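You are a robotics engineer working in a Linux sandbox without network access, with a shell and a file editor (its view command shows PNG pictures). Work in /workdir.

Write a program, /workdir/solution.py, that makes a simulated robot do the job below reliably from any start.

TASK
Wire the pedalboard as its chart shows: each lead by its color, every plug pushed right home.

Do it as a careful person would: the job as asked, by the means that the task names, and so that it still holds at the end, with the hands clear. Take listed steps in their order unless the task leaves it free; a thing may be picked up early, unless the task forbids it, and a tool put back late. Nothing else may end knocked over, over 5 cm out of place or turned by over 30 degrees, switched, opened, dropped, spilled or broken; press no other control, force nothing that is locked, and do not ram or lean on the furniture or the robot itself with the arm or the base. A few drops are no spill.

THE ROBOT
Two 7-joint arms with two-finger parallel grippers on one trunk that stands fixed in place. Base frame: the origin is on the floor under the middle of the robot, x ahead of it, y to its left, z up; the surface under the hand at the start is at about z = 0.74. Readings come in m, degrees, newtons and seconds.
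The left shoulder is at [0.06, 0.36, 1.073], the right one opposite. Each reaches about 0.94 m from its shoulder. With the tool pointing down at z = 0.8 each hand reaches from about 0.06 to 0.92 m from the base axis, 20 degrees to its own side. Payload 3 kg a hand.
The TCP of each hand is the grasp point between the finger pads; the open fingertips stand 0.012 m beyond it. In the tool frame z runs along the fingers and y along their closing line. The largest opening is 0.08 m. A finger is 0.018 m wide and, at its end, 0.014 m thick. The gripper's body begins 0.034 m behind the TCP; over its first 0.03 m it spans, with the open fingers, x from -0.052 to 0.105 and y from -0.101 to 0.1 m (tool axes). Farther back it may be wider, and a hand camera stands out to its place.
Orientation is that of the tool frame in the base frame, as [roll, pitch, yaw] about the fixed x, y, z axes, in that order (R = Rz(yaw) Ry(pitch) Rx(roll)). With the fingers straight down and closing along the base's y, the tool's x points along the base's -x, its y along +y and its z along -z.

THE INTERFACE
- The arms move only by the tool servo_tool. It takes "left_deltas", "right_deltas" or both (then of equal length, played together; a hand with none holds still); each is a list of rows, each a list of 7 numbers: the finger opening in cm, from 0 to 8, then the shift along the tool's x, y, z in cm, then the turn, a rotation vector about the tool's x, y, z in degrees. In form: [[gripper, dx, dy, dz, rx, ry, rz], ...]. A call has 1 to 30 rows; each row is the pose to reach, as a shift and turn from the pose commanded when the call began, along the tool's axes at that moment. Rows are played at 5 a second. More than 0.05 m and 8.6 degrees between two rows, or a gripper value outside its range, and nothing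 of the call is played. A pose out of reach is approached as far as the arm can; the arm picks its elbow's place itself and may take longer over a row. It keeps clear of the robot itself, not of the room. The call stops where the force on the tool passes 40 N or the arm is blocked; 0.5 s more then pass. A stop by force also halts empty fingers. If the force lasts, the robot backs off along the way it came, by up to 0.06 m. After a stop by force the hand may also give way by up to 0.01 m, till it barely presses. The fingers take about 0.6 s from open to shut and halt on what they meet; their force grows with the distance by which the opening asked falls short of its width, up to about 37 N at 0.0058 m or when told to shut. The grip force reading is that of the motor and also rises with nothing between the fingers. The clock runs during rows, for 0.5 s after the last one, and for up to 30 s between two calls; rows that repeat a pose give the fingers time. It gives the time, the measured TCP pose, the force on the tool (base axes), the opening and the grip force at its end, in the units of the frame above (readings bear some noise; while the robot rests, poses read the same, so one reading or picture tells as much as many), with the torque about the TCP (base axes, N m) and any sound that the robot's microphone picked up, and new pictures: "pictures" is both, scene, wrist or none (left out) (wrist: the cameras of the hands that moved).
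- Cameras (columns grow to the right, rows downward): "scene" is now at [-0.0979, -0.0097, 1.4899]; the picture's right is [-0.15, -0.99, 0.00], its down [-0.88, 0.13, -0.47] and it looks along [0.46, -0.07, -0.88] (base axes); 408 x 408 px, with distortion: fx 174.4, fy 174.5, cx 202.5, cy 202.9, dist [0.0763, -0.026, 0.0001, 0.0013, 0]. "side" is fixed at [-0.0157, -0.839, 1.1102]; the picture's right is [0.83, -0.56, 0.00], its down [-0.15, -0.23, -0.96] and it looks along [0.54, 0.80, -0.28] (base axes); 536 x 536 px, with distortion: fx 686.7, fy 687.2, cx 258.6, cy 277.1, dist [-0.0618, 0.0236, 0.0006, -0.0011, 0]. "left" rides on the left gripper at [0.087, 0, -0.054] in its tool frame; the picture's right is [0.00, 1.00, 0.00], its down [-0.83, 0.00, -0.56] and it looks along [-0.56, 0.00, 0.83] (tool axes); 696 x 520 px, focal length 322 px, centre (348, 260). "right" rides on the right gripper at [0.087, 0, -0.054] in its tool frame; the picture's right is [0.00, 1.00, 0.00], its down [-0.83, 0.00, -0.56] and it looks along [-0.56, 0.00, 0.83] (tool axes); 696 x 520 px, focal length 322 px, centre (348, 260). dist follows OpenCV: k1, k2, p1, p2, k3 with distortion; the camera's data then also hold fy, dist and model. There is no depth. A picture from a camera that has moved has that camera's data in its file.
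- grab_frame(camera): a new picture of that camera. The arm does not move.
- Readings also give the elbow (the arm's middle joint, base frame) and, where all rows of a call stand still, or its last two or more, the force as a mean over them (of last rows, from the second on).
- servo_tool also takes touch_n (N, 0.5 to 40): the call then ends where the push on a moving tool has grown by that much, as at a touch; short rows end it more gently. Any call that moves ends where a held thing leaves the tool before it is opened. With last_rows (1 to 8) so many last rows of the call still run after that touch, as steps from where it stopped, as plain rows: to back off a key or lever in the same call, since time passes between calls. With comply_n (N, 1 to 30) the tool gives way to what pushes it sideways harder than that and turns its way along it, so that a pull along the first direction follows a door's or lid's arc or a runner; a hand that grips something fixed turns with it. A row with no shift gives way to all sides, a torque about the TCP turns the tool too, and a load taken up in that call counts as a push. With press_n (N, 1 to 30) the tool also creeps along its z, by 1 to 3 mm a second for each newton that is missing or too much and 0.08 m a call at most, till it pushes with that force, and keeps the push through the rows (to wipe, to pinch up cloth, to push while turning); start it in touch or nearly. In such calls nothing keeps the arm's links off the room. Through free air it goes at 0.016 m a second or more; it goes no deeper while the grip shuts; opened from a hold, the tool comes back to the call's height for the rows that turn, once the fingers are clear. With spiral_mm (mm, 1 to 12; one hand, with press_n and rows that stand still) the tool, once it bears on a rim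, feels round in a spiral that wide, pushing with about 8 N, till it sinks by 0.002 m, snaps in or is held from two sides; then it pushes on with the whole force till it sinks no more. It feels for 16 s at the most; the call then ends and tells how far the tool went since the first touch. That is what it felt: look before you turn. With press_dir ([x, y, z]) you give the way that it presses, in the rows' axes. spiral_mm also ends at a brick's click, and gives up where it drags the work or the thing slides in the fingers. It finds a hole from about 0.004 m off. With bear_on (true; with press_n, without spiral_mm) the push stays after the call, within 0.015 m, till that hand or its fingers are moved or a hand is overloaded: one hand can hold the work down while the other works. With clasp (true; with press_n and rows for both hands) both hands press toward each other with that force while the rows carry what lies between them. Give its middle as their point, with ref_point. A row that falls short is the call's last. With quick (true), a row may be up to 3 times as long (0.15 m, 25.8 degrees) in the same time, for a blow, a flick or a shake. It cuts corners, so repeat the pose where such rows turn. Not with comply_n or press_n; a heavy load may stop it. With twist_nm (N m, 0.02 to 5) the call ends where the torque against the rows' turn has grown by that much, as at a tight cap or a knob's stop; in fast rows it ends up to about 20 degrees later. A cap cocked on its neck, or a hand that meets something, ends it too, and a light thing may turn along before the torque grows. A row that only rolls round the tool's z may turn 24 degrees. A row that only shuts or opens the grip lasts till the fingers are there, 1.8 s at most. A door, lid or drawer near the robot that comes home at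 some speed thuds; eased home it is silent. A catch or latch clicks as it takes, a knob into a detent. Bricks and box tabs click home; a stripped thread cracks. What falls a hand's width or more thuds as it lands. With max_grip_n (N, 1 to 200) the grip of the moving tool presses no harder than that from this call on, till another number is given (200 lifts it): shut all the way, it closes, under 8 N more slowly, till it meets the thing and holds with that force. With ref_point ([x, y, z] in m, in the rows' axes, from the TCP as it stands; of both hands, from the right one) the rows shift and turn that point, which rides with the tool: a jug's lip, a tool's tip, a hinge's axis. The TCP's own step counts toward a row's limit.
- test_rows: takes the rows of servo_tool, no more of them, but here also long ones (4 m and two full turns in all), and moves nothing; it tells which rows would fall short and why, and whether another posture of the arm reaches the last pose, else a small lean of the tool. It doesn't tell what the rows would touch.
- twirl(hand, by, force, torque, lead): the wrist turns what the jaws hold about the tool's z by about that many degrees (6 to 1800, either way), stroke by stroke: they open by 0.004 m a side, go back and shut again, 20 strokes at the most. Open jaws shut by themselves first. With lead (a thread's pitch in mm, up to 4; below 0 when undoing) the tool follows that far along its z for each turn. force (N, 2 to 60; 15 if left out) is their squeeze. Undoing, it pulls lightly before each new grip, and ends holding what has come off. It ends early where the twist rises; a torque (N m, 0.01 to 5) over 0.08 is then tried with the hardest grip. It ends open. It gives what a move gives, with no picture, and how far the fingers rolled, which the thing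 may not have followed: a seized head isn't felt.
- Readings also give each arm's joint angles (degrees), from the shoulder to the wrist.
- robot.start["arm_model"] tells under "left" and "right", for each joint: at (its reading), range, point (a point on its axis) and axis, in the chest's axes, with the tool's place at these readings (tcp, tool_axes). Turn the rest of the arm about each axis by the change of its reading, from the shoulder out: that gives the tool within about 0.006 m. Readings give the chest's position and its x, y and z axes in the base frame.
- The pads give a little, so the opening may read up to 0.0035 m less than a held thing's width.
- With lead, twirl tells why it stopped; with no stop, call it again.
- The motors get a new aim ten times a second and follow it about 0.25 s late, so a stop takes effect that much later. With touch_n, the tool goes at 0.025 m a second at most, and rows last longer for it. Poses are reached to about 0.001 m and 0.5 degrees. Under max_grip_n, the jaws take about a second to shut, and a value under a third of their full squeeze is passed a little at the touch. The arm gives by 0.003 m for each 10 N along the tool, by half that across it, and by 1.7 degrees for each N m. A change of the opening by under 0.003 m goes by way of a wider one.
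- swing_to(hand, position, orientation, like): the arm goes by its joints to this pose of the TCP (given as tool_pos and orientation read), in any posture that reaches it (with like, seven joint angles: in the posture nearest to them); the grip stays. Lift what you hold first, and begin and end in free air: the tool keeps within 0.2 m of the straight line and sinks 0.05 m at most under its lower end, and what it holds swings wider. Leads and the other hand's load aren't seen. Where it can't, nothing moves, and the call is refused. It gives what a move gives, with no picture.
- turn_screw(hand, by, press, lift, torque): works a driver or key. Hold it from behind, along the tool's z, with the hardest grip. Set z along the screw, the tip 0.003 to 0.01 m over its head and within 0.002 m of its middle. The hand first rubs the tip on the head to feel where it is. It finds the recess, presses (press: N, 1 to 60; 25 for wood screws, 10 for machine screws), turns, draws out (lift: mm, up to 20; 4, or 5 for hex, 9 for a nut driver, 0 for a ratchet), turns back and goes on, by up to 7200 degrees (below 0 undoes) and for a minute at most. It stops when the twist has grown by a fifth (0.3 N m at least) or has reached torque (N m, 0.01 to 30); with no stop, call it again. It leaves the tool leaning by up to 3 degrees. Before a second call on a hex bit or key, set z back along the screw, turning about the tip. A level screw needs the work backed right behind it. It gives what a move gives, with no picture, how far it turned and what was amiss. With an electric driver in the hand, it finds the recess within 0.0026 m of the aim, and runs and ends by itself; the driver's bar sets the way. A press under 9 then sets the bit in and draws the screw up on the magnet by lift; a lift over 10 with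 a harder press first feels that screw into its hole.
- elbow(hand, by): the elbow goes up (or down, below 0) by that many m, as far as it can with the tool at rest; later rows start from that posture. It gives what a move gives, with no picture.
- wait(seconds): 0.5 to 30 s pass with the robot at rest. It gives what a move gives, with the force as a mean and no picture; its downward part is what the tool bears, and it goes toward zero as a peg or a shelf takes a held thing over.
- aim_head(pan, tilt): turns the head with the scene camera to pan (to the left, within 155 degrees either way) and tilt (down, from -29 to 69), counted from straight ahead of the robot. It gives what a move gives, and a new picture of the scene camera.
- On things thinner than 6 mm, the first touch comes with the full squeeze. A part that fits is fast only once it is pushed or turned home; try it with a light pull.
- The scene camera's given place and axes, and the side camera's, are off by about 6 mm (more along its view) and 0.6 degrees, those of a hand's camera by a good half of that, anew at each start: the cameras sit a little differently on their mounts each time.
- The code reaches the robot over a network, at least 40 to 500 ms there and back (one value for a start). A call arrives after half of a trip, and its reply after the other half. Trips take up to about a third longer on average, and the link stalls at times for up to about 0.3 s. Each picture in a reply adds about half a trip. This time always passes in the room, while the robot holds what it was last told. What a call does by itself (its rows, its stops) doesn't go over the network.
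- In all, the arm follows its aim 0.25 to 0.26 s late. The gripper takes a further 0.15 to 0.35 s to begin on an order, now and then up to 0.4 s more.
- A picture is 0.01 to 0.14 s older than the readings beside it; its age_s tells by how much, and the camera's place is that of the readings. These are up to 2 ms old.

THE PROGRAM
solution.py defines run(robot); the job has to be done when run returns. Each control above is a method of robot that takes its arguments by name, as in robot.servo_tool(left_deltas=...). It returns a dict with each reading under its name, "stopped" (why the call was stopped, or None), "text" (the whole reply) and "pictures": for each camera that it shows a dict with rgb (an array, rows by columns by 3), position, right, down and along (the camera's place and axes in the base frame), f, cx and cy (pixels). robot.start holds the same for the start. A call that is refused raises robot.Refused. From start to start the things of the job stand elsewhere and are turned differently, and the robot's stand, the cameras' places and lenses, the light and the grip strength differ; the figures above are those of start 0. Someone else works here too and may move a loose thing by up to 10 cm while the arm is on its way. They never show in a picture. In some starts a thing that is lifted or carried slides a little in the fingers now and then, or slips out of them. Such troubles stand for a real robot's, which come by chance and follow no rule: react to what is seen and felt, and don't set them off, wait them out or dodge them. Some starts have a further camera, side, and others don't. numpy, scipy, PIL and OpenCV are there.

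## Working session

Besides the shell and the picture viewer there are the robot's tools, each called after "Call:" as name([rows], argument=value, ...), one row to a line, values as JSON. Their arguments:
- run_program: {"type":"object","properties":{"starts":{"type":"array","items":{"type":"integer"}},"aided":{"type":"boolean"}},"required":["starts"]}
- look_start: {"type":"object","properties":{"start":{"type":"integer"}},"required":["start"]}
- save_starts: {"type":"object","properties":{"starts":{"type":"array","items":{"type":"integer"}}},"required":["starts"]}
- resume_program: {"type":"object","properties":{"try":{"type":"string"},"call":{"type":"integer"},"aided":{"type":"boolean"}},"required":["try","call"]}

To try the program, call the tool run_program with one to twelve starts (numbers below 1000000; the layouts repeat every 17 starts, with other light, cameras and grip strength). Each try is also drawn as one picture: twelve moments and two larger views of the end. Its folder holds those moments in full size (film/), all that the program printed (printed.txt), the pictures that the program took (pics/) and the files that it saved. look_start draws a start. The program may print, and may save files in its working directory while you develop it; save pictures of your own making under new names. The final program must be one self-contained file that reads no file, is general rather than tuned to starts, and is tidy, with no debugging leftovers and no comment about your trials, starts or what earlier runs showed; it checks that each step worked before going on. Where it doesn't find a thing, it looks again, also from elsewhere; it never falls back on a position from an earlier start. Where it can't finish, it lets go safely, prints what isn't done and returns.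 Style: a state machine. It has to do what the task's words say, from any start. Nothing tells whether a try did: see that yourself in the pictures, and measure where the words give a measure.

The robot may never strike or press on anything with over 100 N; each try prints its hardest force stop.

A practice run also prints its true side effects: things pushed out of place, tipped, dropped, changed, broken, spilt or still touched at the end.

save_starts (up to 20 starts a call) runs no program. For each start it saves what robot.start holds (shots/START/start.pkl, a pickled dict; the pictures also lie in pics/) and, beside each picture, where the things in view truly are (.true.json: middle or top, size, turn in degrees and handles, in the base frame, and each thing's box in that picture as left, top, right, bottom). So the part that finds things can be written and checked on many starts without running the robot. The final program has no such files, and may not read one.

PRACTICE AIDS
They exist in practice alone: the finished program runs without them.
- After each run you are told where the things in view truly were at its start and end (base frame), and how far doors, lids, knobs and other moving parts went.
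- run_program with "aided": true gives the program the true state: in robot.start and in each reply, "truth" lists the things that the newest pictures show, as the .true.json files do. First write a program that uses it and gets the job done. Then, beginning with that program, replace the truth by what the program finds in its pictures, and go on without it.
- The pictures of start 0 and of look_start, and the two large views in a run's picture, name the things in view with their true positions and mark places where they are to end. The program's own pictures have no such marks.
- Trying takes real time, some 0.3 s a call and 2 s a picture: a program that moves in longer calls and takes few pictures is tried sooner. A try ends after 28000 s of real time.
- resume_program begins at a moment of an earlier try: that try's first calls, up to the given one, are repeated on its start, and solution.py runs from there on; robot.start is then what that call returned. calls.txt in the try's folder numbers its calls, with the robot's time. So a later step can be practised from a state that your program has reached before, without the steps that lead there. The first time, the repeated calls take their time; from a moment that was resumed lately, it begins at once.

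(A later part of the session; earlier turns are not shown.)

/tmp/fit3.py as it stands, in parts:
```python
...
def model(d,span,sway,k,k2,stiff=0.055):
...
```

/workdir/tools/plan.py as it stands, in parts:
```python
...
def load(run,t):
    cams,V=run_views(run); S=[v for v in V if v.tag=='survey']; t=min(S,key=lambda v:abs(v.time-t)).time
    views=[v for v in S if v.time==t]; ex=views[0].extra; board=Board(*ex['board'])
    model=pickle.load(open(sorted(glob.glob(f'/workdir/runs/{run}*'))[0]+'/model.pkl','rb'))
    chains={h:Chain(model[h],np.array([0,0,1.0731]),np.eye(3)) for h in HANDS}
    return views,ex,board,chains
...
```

```bash
cd /workdir && cat src/p_plan.py src/n_grasps.py
```

```text
# ---------------------------------------------------------------- choosing what to do next

SIDE = {"left": 1.0, "right": -1.0}
OTHER = {"left": "right", "right": "left"}
TRAVEL_Z = 0.89
CARRY_Z = TABLE_Z + CARRY_HEIGHT
HOVER_Z = 0.82
FAIR_COST = 8.0


@dataclass
class Errand:
    """One plug on its way to a jack, or, if not `direct`, only to a better place on the table.

    It is `adrift` once it is unknown where the lead's tail lies.
    """
    hand: str
    grasp: Grasp
    jack: int
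    direct: bool
    lap: float = 0.0
    unplug: bool = False
    hold: np.ndarray = None
    origin: Pose = None
    misses: int = 0
    adrift: bool = False

    @property
    def plug(self):
        return self.grasp.plug


def top_view(grasp):
    """The pose that has the hand's camera right above the grasp."""
    return Pose(grasp.point + 0.07 * direction(grasp.pose.yaw), grasp.pose.yaw, -15.0).at_height(TRAVEL_Z)


def at_jack(board, jack, gap=0.0, tilt=TILTS[0]):
    return Pose(board.to_base([-0.012 - gap, JACK_Y[jack], 0.007]), board.yaw, tilt)


class Planner:
    """Weighs the errands that the table allows.

    `failures` are the errands that went wrong so far, and `gone` holds the ways that each lead has gone.
    """

    def __init__(self, table, wiring, chains, failures, gone):
        self.table, self.board, self.wiring, self.chains = table, table.board, wiring, chains
        self.failures, self.gone = failures, gone
        for colour in wiring:
            table.find_plugs(colour, len(self.open_jacks(colour)))

    def open_jacks(self, colour):
        return [jack for jack in self.wiring[colour] if jack not in self.table.plugged]

    def other_jack(self, colour, jack):
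        return sum(self.wiring[colour]) - jack

    def setbacks(self, colour):
        return sum(failure.plug.colour == colour for failure in self.failures)

    def ranked(self, grasps):
        """The best grasp of each kind and skew, those like earlier failures at a higher cost."""
        def cost(grasp):
            return grasp.cost + 3.0 * sum(grasp.like(failure.grasp) for failure in self.failures)
        best = {}
        for grasp in sorted((replace(grasp, cost=cost(grasp)) for grasp in grasps), key=lambda grasp: grasp.cost):
            best.setdefault((grasp.kind, grasp.skew), grasp)
        return list(best.values())

    def tail_of(self, plug):
        others = [other for other in self.table.plugs[plug.colour] if not other.same_as(plug)]
        if others:
            return max(others, key=lambda other: np.linalg.norm(other.centre - plug.centre))
        return self.table.plug_at_end(plug.colour, self.table.cable_of(plug))

    @remembered
    def reach_cost(self, colour, jack, x, y, yaw):
        """How hard it would be for the arms to fetch a plug from about this spot of the board's frame."""
        plug = Plug(colour, self.board.to_base([x - 0.015, y, LEAD_SHAPE[colour].radius - JACK_HEIGHT]), self.board.yaw + yaw)
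        grasp = Grasp("body", plug, plug.centre, grasp_pose(self.board, plug.centre, plug.yaw, TILTS[0]), 0.03)
        return min((extra for extra, _ in self.errands(grasp, jack)), default=8.0)

    def first_way(self, plug, jack, start, goal, hand=None, adrift=False):
        """The best way for a loose lead's first plug that is not like an earlier one, and that this hand, if named, can go."""
        colour, second, best = plug.colour, self.other_jack(plug.colour, jack), Way(30.0, [])
        pinned = adrift or not self.loose(colour) or self.setbacks(colour) > 0 or self.table.pinned(colour)
        for way in first_ways(self.table, self.tail_of(plug), start, goal, (jack, second), pinned):
            if way.cost + 0.2 > best.cost:
                break
            cost = way.cost + self.reach_cost(colour, second, *(0.02 * np.round(way.spot / 0.02)), 15.0 * round(way.yaw / 15.0))
            cost += 4.0 * sum(ramp(np.linalg.norm(way.spot - earlier.spot), 0.08, 0.02) for earlier in self.gone[colour])
            if cost < best.cost and (not hand or self.chains[hand].strain(way.vias[::-1]) < 0.9):
                best = replace(way, cost=cost)
        return best

    @remembered
    def way_cost(self, plug, jack, hand=None):
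        if not self.loose(plug.colour):
            return 0.0
        return self.first_way(plug, jack, Pose(plug.centre, plug.yaw), at_jack(self.board, jack, 0.06), hand).cost

    def loose(self, colour):
        return len(self.open_jacks(colour)) == 2

    def pile(self, colour, beneath=()):
        """This lead, after the loose ones that lie on it."""
        uppers = [other for other in self.wiring if other not in (colour, *beneath)
                  and self.loose(other) and self.loose(colour) and self.table.lies_on(other, colour)]
        return [lead for upper in uppers for lead in self.pile(upper, (colour, *beneath))] + [colour]

    def nested(self, colour):
        """True if this lead's jacks lie between those of another."""
        return any(min(jacks) < min(self.wiring[colour]) and max(self.wiring[colour]) < max(jacks) for jacks in self.wiring.values())

    def lead_order(self, begun):
        """A lead that was begun comes first, then a nested one, then those nearest to the board; one that gives trouble waits."""
        def urgency(colour):
            nearest = min((-self.board.to_board(plug.centre)[0] for plug in self.table.plugs[colour]), default=1.0)
            return self.loose(colour), colour != begun, not self.nested(colour), nearest
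        order = [lead for colour in sorted(filter(self.open_jacks, self.wiring), key=urgency) for lead in self.pile(colour)]
        return sorted(dict.fromkeys(order), key=lambda colour: self.setbacks(colour) // 3)

    @remembered
    def choices(self, colour):
        """The grasps for the next plug of this lead, each with its rank and its jack, the best first."""
        table, board, jacks, choices = self.table, self.board, self.open_jacks(colour), []
        plugs, first = table.plugs[colour], self.other_jack(colour, jacks[0])
        if len(jacks) == 1 and not plugs:
            plugs = [table.plug_at_end(colour, table.cable_from(first))]
        for plug in plugs:
            spot, yaw = board.to_board(plug.centre)[:2], wrap(plug.yaw - board.yaw)
            plug = replace(plug, yaw=board.yaw + (turn_left(spot, yaw, first, jacks[0]) if len(jacks) == 1 else yaw))
            options, cable = Grasps(plug, table), table.cable_of(plug)
            grasps = self.ranked(options.of_body() + options.of_cable(cable) + options.rakes(cable))
            for jack in jacks:
                rank = self.way_cost(plug, jack)
                dev("  ", colour, jack, plug_text(board, plug), "%.1f" % rank, grasp_text(grasps[0]) if grasps else None)  #DEV
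                choices += [(rank + grasp.cost, grasp, jack) for grasp in grasps]
        return sorted(choices, key=lambda choice: choice[0])

    def errands(self, grasp, jack):
        """The errands of the hands that can do this grasp, each with what it adds to the rank."""
        laps = [0.0, -360.0 * np.sign(grasp.pose.yaw)] if abs(grasp.pose.yaw) > 130 else [0.0]
        for hand, lap in itertools.product(HANDS, laps):
            turned = grasp.turned(lap)
            strain = self.chains[hand].strain([turned.pose, top_view(turned)])
            if strain < 1.0:
                plugging = at_jack(self.board, jack, 0.03, max(grasp.pose.tilt - grasp.plug.pitch, TILTS[0]))
                direct = grasp.kind == "body" and not lap and self.chains[hand].strain([plugging]) < 1.0
                detour = grasp.kind == "body" and not direct
                failed = sum(failure.hand == hand and failure.plug.same_as(grasp.plug) for failure in self.failures)
                yield 3.0 * detour + strain ** 2 + 1.0 * failed, Errand(hand, turned, jack, direct, lap)

    @remembered
    def best_errand(self, colour, most_cost):
        least, best = np.inf, None
        for rank, grasp, jack in self.choices(colour):
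            for extra, errand in self.errands(grasp, jack) if rank + 0.2 < least and grasp.cost < most_cost else ():
                if errand.direct and rank + extra < least:
                    extra += self.way_cost(grasp.plug, jack, errand.hand) - self.way_cost(grasp.plug, jack)
                if rank + extra < least:
                    least, best = rank + extra, errand
        return best

    def next_errand(self, begun):
        """The best errand of the first lead that has a fair one, or else of the first that has any."""
        order = self.lead_order(begun)
        dev("   order", order)  #DEV
        errands = (self.best_errand(colour, most_cost) for most_cost in (FAIR_COST, np.inf) for colour in order)
        return next(filter(None, errands), None)

    def way(self, errand, start, goal, to_jack):
        """The poses through which the held plug goes from start to goal."""
        colour, board = errand.plug.colour, self.board
        first = self.other_jack(colour, errand.jack)
        if first in self.table.plugged:
            bend = final_bend(first, errand.jack) + start.yaw - errand.lap - board.yaw
            return u_turn(board, CABLE_LENGTH[colour], start, goal, bend)
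        if not (to_jack or errand.adrift):
            return [goal]
        way = self.first_way(errand.plug, errand.jack, start, goal, errand.hand, errand.adrift)
        self.gone[colour] += [way] if way.vias else []
        if way.vias: dev("   via", board.to_board(way.vias[1].position) * 1000 + [0, 0, 46], "tail", way.spot * 1000, round(way.yaw), "c%.1f" % way.cost, "low", board.to_board(way.vias[2].position)[:2] * 1000, round(way.vias[2].yaw - board.yaw))  #DEV
        return [*way.vias, goal]

    def resting_place(self, errand, here):
        """A pose that lays the held plug on a clear spot from which it can go to its jack; None if there is none."""
        plug, board, ahead = errand.plug, self.board, errand.hold[0]
        first = self.other_jack(plug.colour, errand.jack)
        poses = grid(np.arange(-0.25, -0.085, 0.01), np.arange(-0.3, 0.301, 0.015), np.arange(-150.0, 151.0, 20.0)).reshape(-1, 3)
        spots, yaws = poses[:, :2], poses[:, 2]
        fingers = spots - ahead * level(yaws)
        margins = self.table.at(self.table.margin, board.to_base(poses * [1, 1, 0]))
        costs = (spot_costs(self.table, self.table.crowding(plug, 0.005), spots, yaws)
                 + 0.012 * np.maximum(np.abs(yaws) - 70, 0) + 2.0 * ramp(margins, 0.07, 0.03)
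                 + 6.0 * np.linalg.norm(fingers - board.to_board(here.position)[:2], axis=1)
                 + (0.005 + 0.2 * abs(ahead)) * np.abs(yaws + board.yaw + errand.lap - here.yaw))
        for earlier in [errand, *self.failures]:
            costs += 2.0 * ramp(np.linalg.norm(spots - board.to_board(earlier.plug.centre)[:2], axis=1), 0.03, 0.01)
        if first in self.table.plugged:
            length = CABLE_LENGTH[plug.colour] + plug.shape.cone + plug.shape.body / 2
            costs += 15.0 * np.linalg.norm(spots - root_at(first) - arc_end(length, final_bend(first, errand.jack) + yaws), axis=1)
            costs += 100.0 * (np.linalg.norm(fingers - root_at(first), axis=1) > 0.88 * (length - ahead))
        elif errand.adrift:
            tails = spots - lead_length(plug.colour) * level(yaws)
            costs += 0.1 * np.abs(np.abs(yaws) - 90.0) + 20.0 * ramp(np.abs(tails[:, 1]), 0.25, 0.4)
        else:
            away = spots - board.to_board(self.tail_of(plug).centre)[:2]
            costs += 0.04 * np.maximum(np.abs(wrap(yaws - bearing(away))) - 20.0, 0.0)
            costs += 4.0 * ramp(np.linalg.norm(away, axis=1) / lead_length(plug.colour), 0.95, 0.6)
        for index in np.argsort(costs)[:150:2]:
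            again = Pose(board.to_base([*spots[index], 0.014 - JACK_HEIGHT]), board.yaw + yaws[index], TILTS[0])
            place = replace(again.at(board.to_base([*fingers[index], 0.0])), yaw=again.yaw + errand.lap, tilt=here.tilt)
            place = place.at_height(errand.origin.position[2])
            if (clearance(board, self.table.plugged, place, 0.04) > 0.012 and self.chains[errand.hand].strain([place]) < 1.0
                    and any(chain.strain([again, at_jack(board, errand.jack)]) < 0.9 for chain in self.chains.values())):
                dev("   place", spots[index] * 1000, yaws[index], "%.1f" % costs[index])  #DEV
                return place
        return None


# ---------------------------------------------------------------- choosing a grasp

FINGER_TIP = 0.012
FINGER_HALF_WIDTH = 0.009
FINGER_THICKNESS = 0.014
TIPS_ABOVE = 0.001
SKEWS = (0, -12, 12, -24, 24, -34, 34, -43, 43, -51, 51, -58, 58, -64, 64)
TILTS = (4.0, 14.0, 24.0)


@functools.lru_cache
def hand_points(opening):
    """Points on the underside of the hand and its camera, in the tool frame."""
    inner, outer = opening / 2, opening / 2 + FINGER_THICKNESS
    parts = [grid([-0.009, 0.009], [-outer, -inner, inner, outer], [FINGER_TIP, -0.008]),
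             grid([-0.009, 0.009], [-outer - 0.014, outer + 0.014], [-0.026]),
             grid([-0.015, 0.015], np.linspace(-0.088, 0.088, 19), [-0.034]),
             grid([-0.022, 0.022], np.linspace(-0.102, 0.102, 21), [-0.048, -0.065]),
             grid([-0.052, -0.03], [-0.02, 0.0, 0.02], [-0.04, -0.06]),
             grid([0.092], [-0.016, 0.0, 0.016], [-0.046]),
             grid([0.114], [-0.016, 0.0, 0.016], [-0.062])]
    return np.vstack([part.reshape(-1, 3) for part in parts])


def clearance(board, plugged, pose, opening):
    """The least distance from the hand to the pedals, their knobs and the plugs in their jacks."""
    boxes = [(-0.006, 0.15, -0.285, 0.285, -0.016), (0.0, 0.13, -0.275, 0.275, PEDAL_TOP),
             (0.014, 0.13, 0.07, 0.275, KNOB_TOP), (0.014, 0.13, -0.275, -0.07, KNOB_TOP)]
    for index in plugged:
        _, y, shape = JACKS[index]
        boxes.append((-shape.body - shape.cone, 0.0, y - shape.radius, y + shape.radius, shape.radius))
    x0, x1, y0, y1, top = np.array(boxes).T
    x, y, z = board.to_board(pose.position + hand_points(round(opening, 3)) @ pose.axes.T).T[..., None]
    gaps = np.stack([np.maximum(x0 - x, x - x1), np.maximum(y0 - y, y - y1), z - top])
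    return float((np.linalg.norm(np.maximum(gaps, 0.0), axis=0) + np.minimum(gaps.max(0), 0.0)).min())


@dataclass(frozen=True)
class Grasp:
    """Where the fingers go down: round a plug's "body", its "cable" or a "seated" plug, or shut, to "rake".

    They meet the lead at `point`, so far `behind` the plug's middle; `skew` is the angle by
    which the lead runs to their left there.
    """
    kind: str
    plug: Plug
    point: np.ndarray
    pose: Pose
    opening: float
    behind: float = 0.0
    skew: float = 0.0
    cost: float = 0.0

    def like(self, other):
        return (self.kind == other.kind and np.linalg.norm(self.point - other.point) < 0.01
                and abs(wrap(self.pose.yaw - other.pose.yaw)) < 15)

    def turned(self, angle):
        return replace(self, plug=replace(self.plug, yaw=self.plug.yaw + angle), pose=replace(self.pose, yaw=self.pose.yaw + angle))


def grasp_pose(board, point, yaw, tilt, above=TIPS_ABOVE):
    """The pose that has this point well on the pads, with the fingertips at least so far above the table."""
    pose = Pose(point, yaw, tilt)
    fingers = pose.axes[:, 2]
    table_z = board.origin[2] - JACK_HEIGHT + 0.0007
    lowest = table_z + above + FINGER_TIP * abs(fingers[2]) + FINGER_HALF_WIDTH * abs(pose.axes[2, 0])
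    return pose.at(point - max(0.004, (lowest - point[2]) / abs(fingers[2])) * fingers)


def straddle(shape, behind, skew):
    """The least opening that lets the fingers down beside a lead which lies skew between them."""
    half = shape.body / 2
    spots = np.arange(-behind - 0.06, half + shape.pin, 0.001)
    radii = np.select([spots > half, spots > -half, spots > -half - shape.cone],
                      [shape.pin_radius, shape.radius, shape.cone_radius], shape.cable_radius + 0.001)
    outline = np.column_stack([np.tile(spots + behind, 2), np.r_[radii, -radii]]) @ turn("z", skew)[:2, :2].T
    return 2 * np.abs(outline[np.abs(outline[:, 0]) < FINGER_HALF_WIDTH + 0.0015, 1]).max()


class Grasps:
    """The ways to get hold of one plug, each with a cost for what may go wrong."""

    def __init__(self, plug, table):
        self.plug, self.table = plug, table
        self.obstacles = table.obstacles(plug)

    def in_the_way(self, point, yaw, opening):
        """How surely each layer of obstacles lies between the open fingers, and how surely beneath them."""
        sides = np.arange(0.00075, opening / 2 + FINGER_THICKNESS + 0.001, 0.0015)
        spots = grid(np.r_[-sides, sides], np.arange(-0.0105, 0.011, 0.0015), [0.0])[:, :, 0]
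        areas = self.table.at(self.obstacles, point + spots[..., [1, 0, 2]] @ turn("z", yaw).T).sum(1)
        inner = np.abs(spots[:, 0, 0]) < opening / 2 - 0.0005
        return ramp(areas[inner].sum(0), 2.0, 9.0), ramp(areas[~inner].sum(0), 2.0, 9.0)

    def knock(self, point, skew):
        """What it costs that the plug swings round as the fingers shut and turn the lead straight at this point."""
        plug, table = self.plug, self.table
        spots = plug.along(np.arange(-plug.shape.body, plug.shape.body / 2 + plug.shape.pin + 0.004, 0.003)) - point
        swept = point + np.array([spots @ turn("z", -share * skew).T for share in np.linspace(0.1, 1.1, 12)])
        return float(np.max(table.at(self.obstacles, swept)[..., 0] * (1.0 + 6.0 * ramp(table.at(table.margin, swept), 0.08, 0.04))))

    def fit(self, grasp, lean=0.0, above=TIPS_ABOVE):
        """The grasp at the least tilt that keeps the hand off the board; nothing if there is none."""
        board, plugged = self.table.board, self.table.plugged
        fits = []
        for tilt in TILTS:
            pose = grasp_pose(board, grasp.point, grasp.pose.yaw, np.clip(tilt + lean, -15.0, TILTS[-1]), above if tilt == TILTS[0] else TIPS_ABOVE)
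            room = clearance(board, plugged, pose, grasp.opening)
            if room >= 0.003:
                extra = (0.03 if above == TIPS_ABOVE else 0.1) * (tilt - TILTS[0]) + 100 * max(0.0, 0.009 - room)
                fits.append(replace(grasp, pose=pose, cost=float(grasp.cost + extra)))
            if room > 0.009:
                break
        return sorted(fits, key=lambda fit: fit.cost)[:1]

    def of_body(self):
        plug, shape = self.plug, self.plug.shape
        if not plug.score:
            return []
        top = grid(np.linspace(-0.002, 0.002, 3), np.arange(-shape.body / 2 - 0.006, shape.body / 2, 0.001), [0.0])[:, :, 0]
        covered = self.table.at(self.obstacles, plug.centre + top[..., [1, 0, 2]] @ turn("z", plug.yaw).T)[..., 1].sum()
        options = []
        for skew, shift, spare in itertools.product(SKEWS, (0.0, -0.004, 0.004), (0.007, 0.004, 0.0025)):
            behind = 0.002 + shift - 0.004 * (skew / 60) ** 2
            cost = abs(skew) / 25 + 60 * abs(shift) + 0.005 / spare - 0.7 + 5.0 * ramp(covered, 3.0, 7.0)
            opening = straddle(shape, behind, skew) + 2 * spare
            if opening > 0.08 or (options and cost > min(grasp.cost for grasp in options) + 3.5):
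                continue
            point, yaw = plug.along(-behind), plug.yaw - skew
            between, beneath = self.in_the_way(point, yaw, opening)
            if max(between[0], beneath[0]) == 0:
                lying = max(between[1], beneath[1])
                cost += (1.5 if shape is AUDIO else 2.5) * lying + 6.0 * between[2] + 2.5 * beneath[2] + self.knock(point, skew)
                grasp = Grasp("body", plug, point, Pose(point, yaw), opening, behind, skew, cost)
                options += self.fit(grasp, plug.pitch * np.cos(np.radians(skew)), 0.0037 if lying > 0.5 else TIPS_ABOVE)
        return options

    def on_cable(self, cable):
        """For spots of the cable that lie low: how far behind the plug's middle, the point, and the way to the plug."""
        plug, board = self.plug, self.table.board
        jacks = [board.jack(index) for index, colour in self.table.plugged.items() if colour == plug.colour]
        for index in range(3, min(len(cable) - 2, 29), 2):
            yaw = plug.yaw + wrap(bearing(cable[index - 2] - cable[index + 2]) - plug.yaw)
            if all(np.linalg.norm((cable[index] - jack)[:2]) > (0.17 if plug.shape is AUDIO else 0.14) for jack in jacks):
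                yield plug.shape.body / 2 + plug.shape.cone + index * TRACE_STEP, cable[index], yaw

    def of_cable(self, cable):
        plug, options = self.plug, []
        for (behind, point, yaw), skew, spare in itertools.product(self.on_cable(cable), (0, -30, 30, -51, 51), (0.006, 0.0035)):
            opening = straddle(plug.shape, behind, skew) + 2 * spare
            between, beneath = self.in_the_way(point, yaw - skew, opening)
            if opening <= 0.08 and max(*between[:2], *beneath[:2]) < 0.3:
                cost = 3.5 + 12 * behind + abs(skew) / 25 + 0.004 / spare + 6.0 * between[2] + 2.5 * beneath[2] + self.knock(point, skew)
                options += self.fit(Grasp("cable", plug, point, Pose(point, yaw - skew), opening, behind, skew, cost))
        return options

    def rakes(self, cable):
        board, options = self.table.board, []
        for behind, point, yaw in itertools.islice(self.on_cable(cable), 5):
            x, y, z = board.to_board(point)
            if x > -0.075 and abs(np.sin(np.radians(yaw - board.yaw))) > 0.7:
                start, ahead = board.to_base([min(x + 0.014, -0.016), y, z]), yaw + wrap(board.yaw - yaw)
                pose = grasp_pose(board, start, ahead, TILTS[-1])
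                _, beneath = self.in_the_way(start, ahead, 0.0)
                if beneath[0] == 0 and clearance(board, self.table.plugged, pose, 0.0) > 0.003:
                    cost = 4.0 + 12 * behind + 2.0 * beneath[1] + 4.0 * beneath[2]
                    options.append(Grasp("rake", self.plug, point, pose, 0.0, behind, 0.0, cost))
        return options
```

```bash
cd /workdir && cat src/z_tail.py; awk '/== approach t=46[0-9]/,/== approach t=61[0-9]/' runs/024_start69/log.txt | cut -c1-240
```

```text
import pickle as _pickle, sys as _sys
np.set_printoptions(precision=1, suppress=True, linewidth=200)
_LOG = []
_JOB = [None]
_view = Arms.view
def _logged(self, hand):
    v = _view(self, hand)
    f = _sys._getframe(1)
    while f.f_code.co_name.startswith('<') or f.f_code.co_name in ('shades', 'look_with_both'): f = f.f_back
    j = _JOB[0]; extra = {}
    if j:
        e = j.errand
        extra = dict(board=None if j.board is None else (*j.board.origin, j.board.yaw), plugged=dict(j.plugged), wiring=j.wiring)
        if e: extra.update(colour=e.plug.colour, plug=(*e.plug.centre, e.plug.yaw, e.plug.pitch), jack=e.jack, hold=None if e.hold is None else tuple(e.hold), grasp=(e.grasp.kind, *e.grasp.pose.values, e.grasp.opening))
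    _LOG.append(dict(hand=hand, sum=int(v.rgb.sum()), tcp=v.tcp, axes=v.axes, opening=v.opening, tag=f.f_code.co_name, time=self.reading.get('time'),
        given=(v.camera.given_place, v.camera.given_axes), error=v.camera.error, white=v.camera.white, extra=extra))
    _pickle.dump(_LOG, open('views.pkl', 'wb'))
    return v
Arms.view = _logged
_init = Job.__init__
def _new_init(self, robot):
    _init(self, robot); _JOB[0] = self; _pickle.dump(robot.start['arm_model'], open('model.pkl', 'wb'))
Job.__init__ = _new_init
def dev(*a):
    with open('log.txt', 'a') as f: print(*a, file=f)
def plug_text(board, p):
    c = board.to_board(p.centre) * 1000
    return '(d%.0f y%.0f h%.0f yaw%.0f p%.0f s%.2f)' % (-c[0], c[1], 1000 * (p.centre[2] - TABLE_Z), p.yaw - board.yaw, p.pitch, p.score)
def grasp_text(g):
    return '[%s skew%.0f tilt%.0f open%.0f behind%.0f z%.0f cost%.1f]' % (g.kind, g.skew, g.pose.tilt, 1000 * g.opening, 1000 * g.behind, 1000 * (g.pose.position[2] - TABLE_Z), g.cost)
_move_both = Arms.move_both
def _logged_move(self, goals, **kw):
    ok = _move_both(self, goals, **kw)
    st = self.reading['stopped']
    if not ok and not (st and ('as much as was asked' in st or 'spiral_mm' in kw)):
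        dev('   !! move failed in', _sys._getframe(1).f_code.co_name, _sys._getframe(2).f_code.co_name, st,
            {h: (self.pose(h).values - g[-1].values) * [1000, 1000, 1000, 1, 1, 1] for h, g in goals.items()}, {h: np.round(self.reading[h + '_joint angles']) for h in goals})
    return ok
Arms.move_both = _logged_move
def _resume(robot, run, upto=None):
    """dev: a Job with the calibration of an earlier try"""
    L = _STATE
    robot.start['pictures'] = robot.start.get('pictures') or {}
    for h in HANDS:
        if h not in robot.start['pictures']: robot.start['pictures'][h] = robot.grab_frame(camera=h)['pictures'][h]
    robot.start.setdefault('arm_model', L['arm_model'])
    j = Job(robot)
    for h in HANDS:
        c = j.arms.cameras[h]; c.given_place, c.given_axes = map(np.array, L[h]['given']); c.white = np.array(L[h]['white'], np.float32); c.correct(np.array(L[h]['error']))
    j.board = Board(*L['board']); j.jack_z = {h: j.board.origin[2] for h in HANDS}; j.wiring = L['wiring']; j.plugged = L['plugged']
    return j
== approach t=461
  >> left red 12 True (d184 y-189 h6 yaw-102 p0 s1.00) [body skew12 tilt4 open29 behind2 z14 cost0.5]
== measure_plug t=472
   fit (d184 y-189 h6 yaw-101 p-2 s1.00) [body skew0 tilt2 open25 behind2 z14 cost0.0]
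== take t=477
   down False [ 0.2  0.1 -0.3] [ 0.2  0.  -0.2]
   shut 9.6 [ 2.   0.   8.  -3.7] [ 0.1 -0.1 -0.2]
== lift t=489
   lifted True 9.6 over 0.00 [0.  0.1 0.5]
   hold [ 1.8  0.   8.8 -2.8] 0.91
== carry t=493
   via [-183.  -186.6   95. ] tail [-137.    88.5] 74 c1.2 low [-200. -280.] -50
   conveyed True 9.6 [-0.2 -0.6 -0.9]
== line_up t=506
   hold [-0.1 -0.1  7.1 -2.5] 0.95
== enter t=508
   push 8.0 [-1.3  0.2  0.7] [-1.8 -1.4  2.3]  False
   spiral 0.2 [-3.  -5.1  1. ] 
== line_up t=529
   hold [ 0.3 -0.1  7.7 -1.4] 0.98
== enter t=531
   !! move failed in move push None {'left': array([-8. ,  0.3,  0.1, -0.2, -0. ,  0. ])} {'left': array([52., 79., -6., 31.,  5., 70., 58.])}
   push 8.0 [-2.2  1.5  0.9] [-0.2 -0.3 -0.1]  False
   spiral -0.2 [-2.7 -2.  -0.2] 
== line_up t=553
   hold [ 0.7 -0.1  7.9 -1.2] 1.00
== enter t=555
   push 8.0 [0.  1.6 1.6] [-0.9  0.9 -0.2]  False
   spiral 0.5 [-2.2 -1.7 -0.4] 
== line_up t=577
== give_up_jack t=579
== lay_down t=583
   place [-150. -240.] -90.0 0.9
   conveyed True 9.7 [ 0.   0.3 -0.6]
== withdraw t=601
   risen True over 0.00
== survey t=608
   jacks [[0, 1, 2, 3, 4], [8, 12, 13]] 0.31 [0.2 0.  0. ] -0.03
   seats {11: -0.5, 10: -0.5, 9: 0.5, 5: 0.5}
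   order ['red', 'blue', 'white', 'orange']
   red 6 (d135 y97 h6 yaw88 p0 s1.00) 3.0 [body skew0 tilt4 open16 behind6 z14 cost1.5]
   red 12 (d135 y97 h6 yaw88 p0 s1.00) 4.5 [body skew0 tilt4 open16 behind6 z14 cost1.5]
   red 6 (d141 y-260 h6 yaw-49 p0 s0.99) 5.3 [body skew0 tilt4 open25 behind2 z14 cost0.0]
   red 12 (d141 y-260 h6 yaw-49 p0 s0.99) 4.5 [body skew0 tilt4 open25 behind2 z14 cost0.0]
== approach t=615
```

```bash
cd /workdir && awk '/== approach t=15[0-9]/,/== approach t=36[0-9]/' runs/024_start84/log.txt | cut -c1-240 | grep -v '^   [a-z]* [0-9]* (d' ; grep -n -B3 -A8 "move failed in move push" runs/024_start51/log.txt | cut -c1-240
```

```text
== approach t=157
  >> left green 11 True (d192 y-266 h6 yaw-121 p0 s1.00) [body skew12 tilt4 open32 behind2 z14 cost0.5]
== measure_plug t=164
   fit (d191 y-265 h8 yaw-122 p-4 s1.00) [body skew0 tilt-0 open27 behind2 z14 cost0.0]
== take t=168
   down False [-0.2  0.  -0.2] [ 0.1  0.5 -0.1]
   shut 12.4 [ 2.   0.   5.7 -3.7] [ 0.1 -0.1 -0.1]
== lift t=180
   lifted True 12.4 over 0.00 [ 0.2 -0.1 -0.3]
   hold [ 1.2  0.1  5.2 -4.1] 0.80
== carry t=184
   conveyed True 12.4 [-0.2  0.3  0.1]
== line_up t=191
   jacks [[8, 11]] 0.04 [ 0.2 -0.3 -0. ] -0.08
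   hold [ 0.8  0.2  4.6 -3.6] 0.95
== enter t=194
   push 8.0 [17.2  0.2  0.2] [-2.9  0.1 -1.3]  False
== push_home t=203
   push 30.0 [25.9 -0.  -0. ] [-11.2   0.2   0.1]  False
   !! move failed in move push None {'left': array([-15. ,   1. ,  -0.8,  -0.3,  -0.3,   0.1])} {'left': array([ 50.,  84., -16.,  24.,  15.,  71.,  40.])}
   push 30.0 [26.8  0.  -0.3] [-6.6 -5.7 -1.5]  False
   push 30.0 [28.3  0.3  0.1] [-10.3  -4.5  -2. ]  False
   push 30.0 [28.3  0.3  0.1] [-9.8 -6.5 -4.6]  False
== release t=214
== withdraw t=216
   risen True over 0.00
== survey t=221
   jacks [[0, 1, 2, 3, 4], [7, 8, 9, 12, 13]] 0.17 [0.1 0.1 0.1] 0.08
   seats {10: -0.5, 11: 1.8}
== approach t=229
  >> right green 11 True (d17 y-194 h46 yaw0 p0 s0.00) [seated skew0 tilt4 open18 behind3 z50 cost0.0]
== take t=235
   down False [-0.3 -0.3 -0.5] [-0.2  0.4 -0.3]
   shut 12.8 [ 3.   0.   4.2 -3.8] [-0.2 -0.   0. ]
== push_home t=245
   push 30.0 [30.4  0.1 -0.1] [-14.4  -1.2   4.1] snap False
== release t=249
== withdraw t=251
   risen True over 0.00
== survey t=256
   jacks [[0, 1, 2, 3, 4], [7, 8, 9, 12, 13]] 0.22 [-0.  -0.  -0.1] 0.01
   seats {10: -0.5, 11: 0.0}
   order ['red', 'purple', 'blue', 'white', 'orange']
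== approach t=262
  >> left red 12 True (d70 y302 h6 yaw94 p0 s0.96) [body skew64 tilt14 open68 behind-3 z16 cost2.9]
== measure_plug t=273
   fit (d70 y301 h5 yaw94 p0 s1.00) [body skew64 tilt14 open68 behind-3 z15 cost2.9]
== take t=277
   down False [-0.6  0.9  0.2] [-0.1  0.7  0.7]
   shut 10.6 [  3.1   0.   10.3 -13.6] [ 0. -0. -0.]
== lift t=292
   lifted True 10.6 over 0.00 [0.4 0.1 0.1]
   hold [  2.1   0.2   9.7 -14.5] 0.70
== carry t=296
   via [-85.  140.  448.8] tail [-138.1  114.7] 103 c2.9 low [ -58. -225.] 0
   conveyed True 10.6 [ 0.4 -0.1 -0.8]
== line_up t=338
   jacks [[8, 9]] 0.13 [-0.5 -0.5  0. ] 0.08
   hold [  2.8   0.1   9.9 -13.3] 0.93
== enter t=340
   push 8.0 [4.4 0.4 0.9] [-6.5  4.8  1.7]  True
   spiral 8.3 [-6.   1.   0.7] snap
== push_home t=350
   !! move failed in move push None {'left': array([-7. ,  0.4,  0. , -0.1, -0. , -0.1])} {'left': array([ 48.,  84.,   2.,  25., -12.,  63.,  50.])}
   push 30.0 [8.3 0.4 0.9] [-1.8 -0.4  0.3]  False
== release t=352
== withdraw t=353
   risen True over 0.00
== survey t=358
   jacks [[0, 1, 2, 3, 4], [7, 8, 9, 13]] 0.18 [ 0.4  0.7 -0. ] -0.12
   seats {10: -0.2, 11: -0.2, 12: 1.5}
   order ['red', 'purple', 'blue', 'white', 'orange']
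== approach t=365
232-== enter t=676
233-   push 8.0 [ 3.4 -0.3  0.6] [-5.7  2.6  1.3]  False
234-== push_home t=683
235:   !! move failed in move push None {'left': array([-10.1,   0.8,  -0.2,  -0.2,  -0.3,  -0.2])} {'left': array([ 60.,  81., -12.,  27.,  10.,  71.,  52.])}
236-   push 30.0 [ 7.  -0.1  0.7] [-6.8 -3.1  0.3]  False
237-   push 30.0 [ 9.  -0.3  0.6] [-8.7 -3.6  0.8] snap False
238-== release t=691
239-== withdraw t=693
240-   risen True over 0.00
241-== survey t=698
242-   jacks [[0, 1, 2, 3, 4], [8, 13]] 0.17 [-0.1  0.2 -0.1] 0.03
243-   seats {11: -0.7, 10: -0.5, 9: 1.0, 5: 0.0, 12: 0.5}
```

```bash
cd /workdir && awk '/== approach t=55/,/== approach t=229/' runs/024_start51/log.txt | cut -c1-240; python3 - <<'E'
import pickle
m=pickle.load(open('/workdir/runs/024_start51/model.pkl','rb'))
print(m['left']['range'], m['right']['range'])
E
head -c 1500 runs/024_start51/calls.txt
```

```text
== approach t=55
  >> right green 11 True (d33 y-83 h6 yaw-79 p0 s1.00) [body skew-64 tilt24 open71 behind-3 z17 cost3.5]
== measure_plug t=68
   fit (d34 y-80 h7 yaw-78 p-1 s1.00) [body skew-64 tilt23 open71 behind-3 z16 cost3.4]
== take t=73
   down False [-0.  -0.   0.4] [-0.7  0.3  1.1]
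   shut 12.3 [  3.1   0.   10.7 -25. ] [-0.1  0.1  0.4]
== lift t=90
   lifted True 12.3 over 0.00 [-0.3  0.  -0.4]
   hold [  3.6  -0.7  10.7 -24.1] 0.32
== carry t=96
   via [-67.4 -82.1  95. ] tail [-186.1  -59. ] 113 c5.7 low [ -75.4 -138. ] -7
   conveyed True 12.3 [ 0.3  0.  -0.4]
== line_up t=102
   jacks [[7, 8, 9, 13]] 0.23 [-0.3 -0.3 -0. ] -0.05
   hold [ 26.3   0.    7.7 -11.3] 0.45
== give_up_jack t=105
   !! move failed in move give_up_jack None {'right': array([ 21.9,  -0.7, -12.6,   0. ,  -0.1,  -0.1])} {'right': array([ 86.,  30., -72., 174., -34., -33.,  59.])}
== lay_down t=109
   place [-130.   15.] 90.0 2.7
   !! move failed in move convey None {'right': array([ -14.3, -204.8,  -12.6,  -89.9,    0. ,   -0.1])} {'right': array([ 86.,  30., -72., 174., -34., -33.,  59.])}
   conveyed False 12.3 [ 0.5 -0.3 -0.2]
== put_back t=113
== failed t=124
== withdraw t=124
   risen True over 0.00
== survey t=130
   jacks [[0, 1, 2, 3, 4, 5], [8, 9, 10, 11, 12, 13]] 0.29 [ 0.6  0.4 -0.2] 0.03
   seats {}
   order ['green', 'purple', 'red', 'blue', 'white', 'orange']
   green 10 (d45 y-84 h6 yaw24 p0 s0.99) 10.1 [body skew0 tilt24 open27 behind2 z17 cost0.6]
   green 11 (d45 y-84 h6 yaw24 p0 s0.99) 9.2 [body skew0 tilt24 open27 behind2 z17 cost0.6]
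   green 10 (d170 y-19 h6 yaw59 p0 s0.97) 10.1 [body skew0 tilt4 open27 behind2 z17 cost1.5]
   green 11 (d170 y-19 h6 yaw59 p0 s0.97) 11.5 [body skew0 tilt4 open27 behind2 z17 cost1.5]
== approach t=139
  >> left green 11 True (d45 y-84 h6 yaw24 p0 s0.99) [body skew0 tilt24 open27 behind2 z17 cost0.6]
== measure_plug t=149
   fit (d47 y-85 h7 yaw24 p-1 s0.98) [body skew0 tilt23 open27 behind2 z16 cost0.6]
== take t=154
   down False [ 0.1 -0.6  0. ] [ 0.  -0.4  0.3]
   shut 12.3 [  2.    0.   10.3 -24. ] [-0.   0.  -0.2]
== lift t=167
   lifted True 12.3 over 0.00 [ 0.1  0.3 -0.2]
   hold [  1.3   0.1  11.1 -23.2] 0.82
== carry t=172
   via [-140.   -88.3  265.8] tail [-184.3  -59.1] 114 c10.3 low [-140.  -224.1] -90
   conveyed True 12.3 [-0.5 -0.2 -0.4]
== line_up t=197
   jacks [[7, 8, 9, 13]] 0.25 [-0.9 -0.1 -0.1] 0.01
   hold [  0.5   0.1  10.7 -21.3] 0.80
== enter t=199
   push 8.0 [16.5 -0.2 -0.1] [-3.3 -1.8 -2. ]  False
== push_home t=208
   push 30.0 [29.3 -0.4 -0.2] [-17.7   5.4   1. ] snap False
== release t=215
== withdraw t=217
   risen True over 0.00
== survey t=222
   jacks [[0, 1, 2, 3, 4, 5], [8, 9, 10, 12, 13]] 0.31 [ 1.  -0.1 -0.1] -0.02
   seats {11: -0.2}
   green 10 (d136 y-65 h6 yaw64 p0 s0.90) 0.0 [body skew0 tilt4 open27 behind2 z17 cost1.5]
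   order ['green', 'purple', 'red', 'blue', 'white', 'orange']
== approach t=229
[[-164.0, 164.0], [-99.0, 99.0], [-164.0, 164.0], [6.0, 174.0], [-164.0, 164.0], [-33.0, 179.0], [-209.0, 119.0]] [[-164.0, 164.0], [-99.0, 99.0], [-164.0, 164.0], [6.0, 174.0], [-164.0, 164.0], [-33.0, 179.0], [-209.0, 119.0]]
1 1.8 s swing_to
2 3.1 s swing_to
3 4.4 s servo_tool
4 8.2 s swing_to
5 10.4 s servo_tool
6 12.7 s servo_tool
7 15.7 s servo_tool
8 18.0 s servo_tool
9 19.7 s servo_tool
10 24.0 s servo_tool
11 27.0 s swing_to
12 30.6 s servo_tool
13 32.9 s servo_tool
14 35.9 s servo_tool
15 38.2 s servo_tool
16 39.9 s servo_tool
17 42.3 s swing_to
18 45.2 s servo_tool
19 47.6 s swing_to
20 48.8 s servo_tool
21 50.9 s swing_to
22 53.9 s swing_to
23 55.1 s servo_tool
24 66.7 s swing_to
25 68.3 s swing_to
26 69.5 s servo_tool
27 72.8 s servo_tool
28 76.1 s servo_tool
29 78.5 s servo_tool
30 79.5 s servo_tool
31 80.6 s servo_tool
32 81.6 s servo_tool
33 84.6 s servo_tool
34 89.8 s servo_tool
35 91.6 s servo_tool
36 95.7 s servo_tool
37 102.4 s servo_tool
38 105.0 s servo_tool
39 108.9 s servo_tool
40 112.9 s servo_tool
41 118.6 s servo_tool
42 121.8 s servo_tool
43 123.5 s servo_tool
44 129.7 s servo_tool
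45 133.7 s swing_to
46 137.3 s swing_to
47 139.3 s servo_tool
48 147.2 s swing_to
49 149.2 s swing_to
50 150.4 s servo_tool
51 153.5 s servo_tool
52 156.1 s servo_tool
53 158.6 s servo_tool
54 159.6 s servo_tool
55 160.6 s servo_tool
56 163.6 s servo_tool
57 166.8 s servo_tool
58 168.0 s servo_tool
59 172.2 s servo_tool
60 187.0 s servo_tool
61 196.8 s servo_tool
62 199.4 s servo_tool
63 201.9 s servo_tool
64 202.9 s servo_tool
65 203.9 s servo_tool
66 204.9 s servo_tool
67 208.3 s servo_tool
68 211.9 s servo_tool
69 212.9 s servo_tool
70 213.9 s servo_tool
71 215.0 s servo_tool
72 216.8 s serv
```

```bash
cd /workdir && awk '/== approach t=877/,/== approach t=1290/' runs/024_start78/log.txt | cut -c1-200 | grep -v "jacks\|seats\|risen\|push\|^=="
```

```text
  >> left orange 1 True (d212 y191 h6 yaw95 p0 s1.00) [body skew0 tilt4 open27 behind2 z15 cost0.0]
   fit (d212 y191 h7 yaw95 p-3 s1.00) [body skew0 tilt1 open27 behind2 z14 cost0.0]
   down False [0.6 0.1 0.5] [ 1.   0.1 -0.2]
   shut 12.3 [ 2.   0.   6.1 -4. ] [-0.1  0.1 -0. ]
   lifted True 12.3 over 0.00 [ 0.1 -0.1 -0.3]
   hold [ 2.   0.1  6.3 -1.5] 1.00
   via [-100.    88.1  265.8] tail [-180.9   59. ] -113 c6.5 low [-100.   223.9] 90
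   conveyed True 12.3 [ 1.  -0.4  0.5]
   hold [ 2.4  0.   6.6 -1.3] 0.95
   orange 2 (d121 y43 h6 yaw-75 p0 s0.95) 0.0 [body skew24 tilt4 open38 behind5 z17 cost13.7]
  >> left orange 1 True (d15 y194 h46 yaw0 p0 s0.00) [seated skew0 tilt4 open18 behind3 z50 cost0.0]
   down False [-0.1 -0.1 -0.1] [0.1 0.5 0.1]
   shut 12.3 [ 3.   0.   3.9 -3.9] [ 0.1 -0.2 -0.1]
   via [-140.   118.2  265.8] tail [-182.7   59.6] -115 c10.1 low [-140.  254.] 90
   conveyed True 12.3 [0.6 0.8 0.6]
   hold [ 2.2  0.   4.1 -4. ] 0.93
   orange 2 (d115 y45 h6 yaw-74 p0 s0.99) 0.0 [body skew0 tilt24 open18 behind-2 z17 cost13.5]
  >> left orange 1 True (d15 y194 h46 yaw0 p0 s0.00) [seated skew0 tilt4 open18 behind3 z50 cost0.0]
   down False [ 0.2 -0.7 -0.3] [-0.3 -0.7  0.9]
   shut 11.9 [ 3.   0.   3.7 -4. ] [-0.1 -0.2  0.1]
   via [-140.   118.2  265.8] tail [-182.7   59.6] -115 c13.7 low [-140.  254.] 90
   conveyed True 11.9 [-0.2  0.2 -0.6]
   hold [ 2.   0.   3.8 -4.3] 0.93
   orange 2 (d119 y43 h6 yaw-75 p0 s0.98) 0.0 [body skew24 tilt4 open38 behind5 z17 cost13.7]
  >> left orange 1 True (d15 y194 h46 yaw0 p0 s0.00) [seated skew0 tilt4 open18 behind3 z50 cost0.0]
   down False [ 0.6 -0.5  0.4] [-0.2 -0.1 -1.1]
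   shut 12.1 [ 3.   0.   4.4 -3.8] [0.2 0.2 0.1]
   via [-140.   118.2  265.8] tail [-182.7   59.6] -115 c17.9 low [-140.  254.] 90
   conveyed True 12.1 [ 0.  -0.7 -0.1]
   hold [ 1.5  0.1  4.5 -3.8] 0.95
   order ['orange', 'white']
   orange 2 (d119 y23 h6 yaw-85 p0 s1.00) 0.0 [body skew0 tilt4 open21 behind-2 z17 cost5.4]
  >> left orange 2 True (d119 y23 h6 yaw-85 p0 s1.00) [body skew0 tilt4 open21 behind-2 z17 cost5.4]
   fit (d120 y26 h10 yaw-83 p-10 s1.00) [body skew0 tilt4 open18 behind-2 z14 cost7.5]
   down True [0.8 0.4 2.9] [-1.3 -0.1  1.4]
   shut 12.3 [ -2.    0.    8.  -13.6] [-0.3  0.2  1. ]
   lifted True 12.3 over 0.00 [ 0.5  0.3 -1. ]
   hold [-5.6  0.   7.7 -9.1] 0.82
   conveyed True 12.3 [ 1.1  0.2 -0.5]
   hold [-5.1  0.2  7.9 -8.7] 0.95
   order ['white']
   white 3 (d180 y121 h6 yaw92 p0 s1.00) 2.1 [body skew0 tilt4 open25 behind2 z15 cost0.0]
   white 7 (d180 y121 h6 yaw92 p0 s1.00) 2.2 [body skew0 tilt4 open25 behind2 z15 cost0.0]
   white 3 (d188 y-228 h6 yaw-93 p0 s0.98) 3.3 [body skew0 tilt4 open25 behind2 z15 cost0.0]
   white 7 (d188 y-228 h6 yaw-93 p0 s0.98) 2.2 [body skew0 tilt4 open25 behind2 z15 cost0.0]
```

```bash
cd /workdir && cat /tmp/land.py; python3 /tmp/land.py 024 orange,green,blue
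```

```text
import re,glob,sys,numpy as np
JY=[256,194,149,118,87,38,0,-38,-87,-118,-149,-194,-225,-256]
rows=[]
for run in sorted(glob.glob('/workdir/runs/%s_*'%sys.argv[1])):
    txt=open(run+'/log.txt').read().split('== approach')
    for i,b in enumerate(txt):
        m=re.search(r'>> (\w+) (\w+) (\d+) True',b); v=re.search(r'via \[(.*?)\] tail \[(.*?)\] (-?\d+) .* low \[(.*?)\] (\S+)',b)
        if m and v and 'push_home' in b and 'conveyed True' in b:
            via=list(map(float,v[1].split())); pred=list(map(float,v[2].split())); low=list(map(float,v[4].split())); j=int(m[3])
            k=re.search(r'\n\s+%s (\d+) \(d(\S+) y(\S+) h\S+ yaw(\S+) p\S+ s(\S+)\)'%m[2],b)
            if k and (len(sys.argv)<3 or m[2] in sys.argv[2]): rows.append('%s %2d %s via %4.0f %4.0f %3.0f low %4.0f %4.0f %3s pred %4.0f %4.0f got %4.0f %4.0f %4.0f s%s %s'%(m[2],j,m[1][0],via[0],via[1]-JY[j],via[2],low[0],low[1]-JY[j],v[5],pred[0],pred[1]-JY[j],-float(k[2]),float(k[3])-JY[j],(float(k[4])+180)%360-180,k[5],run[-2:]))
print('\n'.join(sorted(rows)))
blue  4 r via  -87  164  95 low -200   73  61 pred -178 -243 got  -52 -196  -28 s1.00 62
blue  4 r via -160 -146 396 low -160  120  90 pred -206 -236 got -176 -199  -43 s1.00 70
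blue  4 r via -160 -146 396 low -160  120  90 pred -207 -237 got -167 -259  -84 s1.00 74
blue  8 l via -140  176 396 low -140  -90 -90 pred -154  250 got -114  263   67 s1.00 51
blue  8 l via -140  176 396 low -140  -90 -90 pred -154  250 got -117  265   69 s0.99 84
blue  8 l via -140  236 396 low -140  -30 -90 pred -158  286 got -152  272   84 s1.00 78
blue  8 l via -166   -4  95 low -200    7 -48 pred -160  286 got -186  261   93 s1.00 80
blue  8 l via -167    2  95 low -160   47 -48 pred -161  286 got -178  262   85 s1.00 76
blue  8 l via -177  -31  95 low -120  -73 -45 pred -205  249 got -224  245  100 s1.00 81
blue  8 l via -181   21  95 low -160  -73 -50 pred -156  252 got -163  251   75 s1.00 69
green 10 r via -140  -46 266 low -140   90  90 pred -201 -118 got -192 -117 -121 s1.00 84
green 10 r via -140  -76 266 low -140   60  90 pred -183 -134 got -191 -114 -125 s0.91 70
green 10 r via -140 -106 266 low -140   30  90 pred -181 -135 got -207  -85 -131 s1.00 74
green 11 l via  -91  211  95 low -200   -6 -71 pred -182  135 got -148  141   97 s1.00 76
green 11 l via  -99  255  95 low -160   -6 -68 pred -185  135 got -147  144   98 s1.00 69
green 11 l via -117  194  95 low -120   -6 -42 pred -183  135 got -152  145  100 s0.99 80
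green 11 l via -140  106 266 low -140  -30 -90 pred -181  135 got -144  151   95 s1.00 78
green 11 l via -140  106 266 low -140  -30 -90 pred -183  135 got -158  143  107 s1.00 81
green 11 l via -140  106 266 low -140  -30 -90 pred -184  135 got -136  129   64 s0.90 51
green 11 r via -140  106 266 low -140  -30 -90 pred -182  135 got -197  108  125 s1.00 62
orange  1 l via -100 -106 266 low -100   30  90 pred -181 -135 got -121 -151  -75 s0.95 78
orange  1 l via -120  -16 266 low -120  120  90 pred -213 -102 got -120 -137  -56 s0.76 81
orange  1 l via -140  -76 266 low -140   60  90 pred -183 -134 got -115 -149  -74 s0.99 78
orange  1 l via -140  -76 266 low -140   60  90 pred -183 -134 got -119 -151  -75 s0.98 78
orange  1 l via -140  -76 266 low -140   60  90 pred -183 -134 got -119 -171  -85 s1.00 78
orange  1 r via -120 -106 266 low -120   30  90 pred -182 -135 got -123 -166  -92 s1.00 74
orange  1 r via -140 -106 266 low -140   30  90 pred -182 -135 got -121 -161  -90 s1.00 74
orange  1 r via -140 -106 266 low -140   30  90 pred -182 -135 got -122 -167  -88 s1.00 74
orange  1 r via -160  -76 266 low -160   60  90 pred -193 -124 got -198 -114 -125 s1.00 62
orange  1 r via -160  -76 266 low -160   60  90 pred -193 -124 got -202 -107 -129 s1.00 80
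orange  1 r via -160  -76 266 low -160   60  90 pred -193 -124 got -202 -109 -128 s1.00 51
orange  1 r via -160  -76 266 low -160   60  90 pred -193 -125 got -199 -108 -126 s1.00 84
orange  1 r via -160  -76 266 low -160   60  90 pred -193 -125 got -203 -109 -129 s1.00 69
orange  1 r via -160  -76 266 low -160   60  90 pred -194 -126 got -195 -115 -126 s1.00 76
orange  2 l via -140   46 266 low -140  -90 -90 pred -201  118 got -181  129  117 s1.00 70
```

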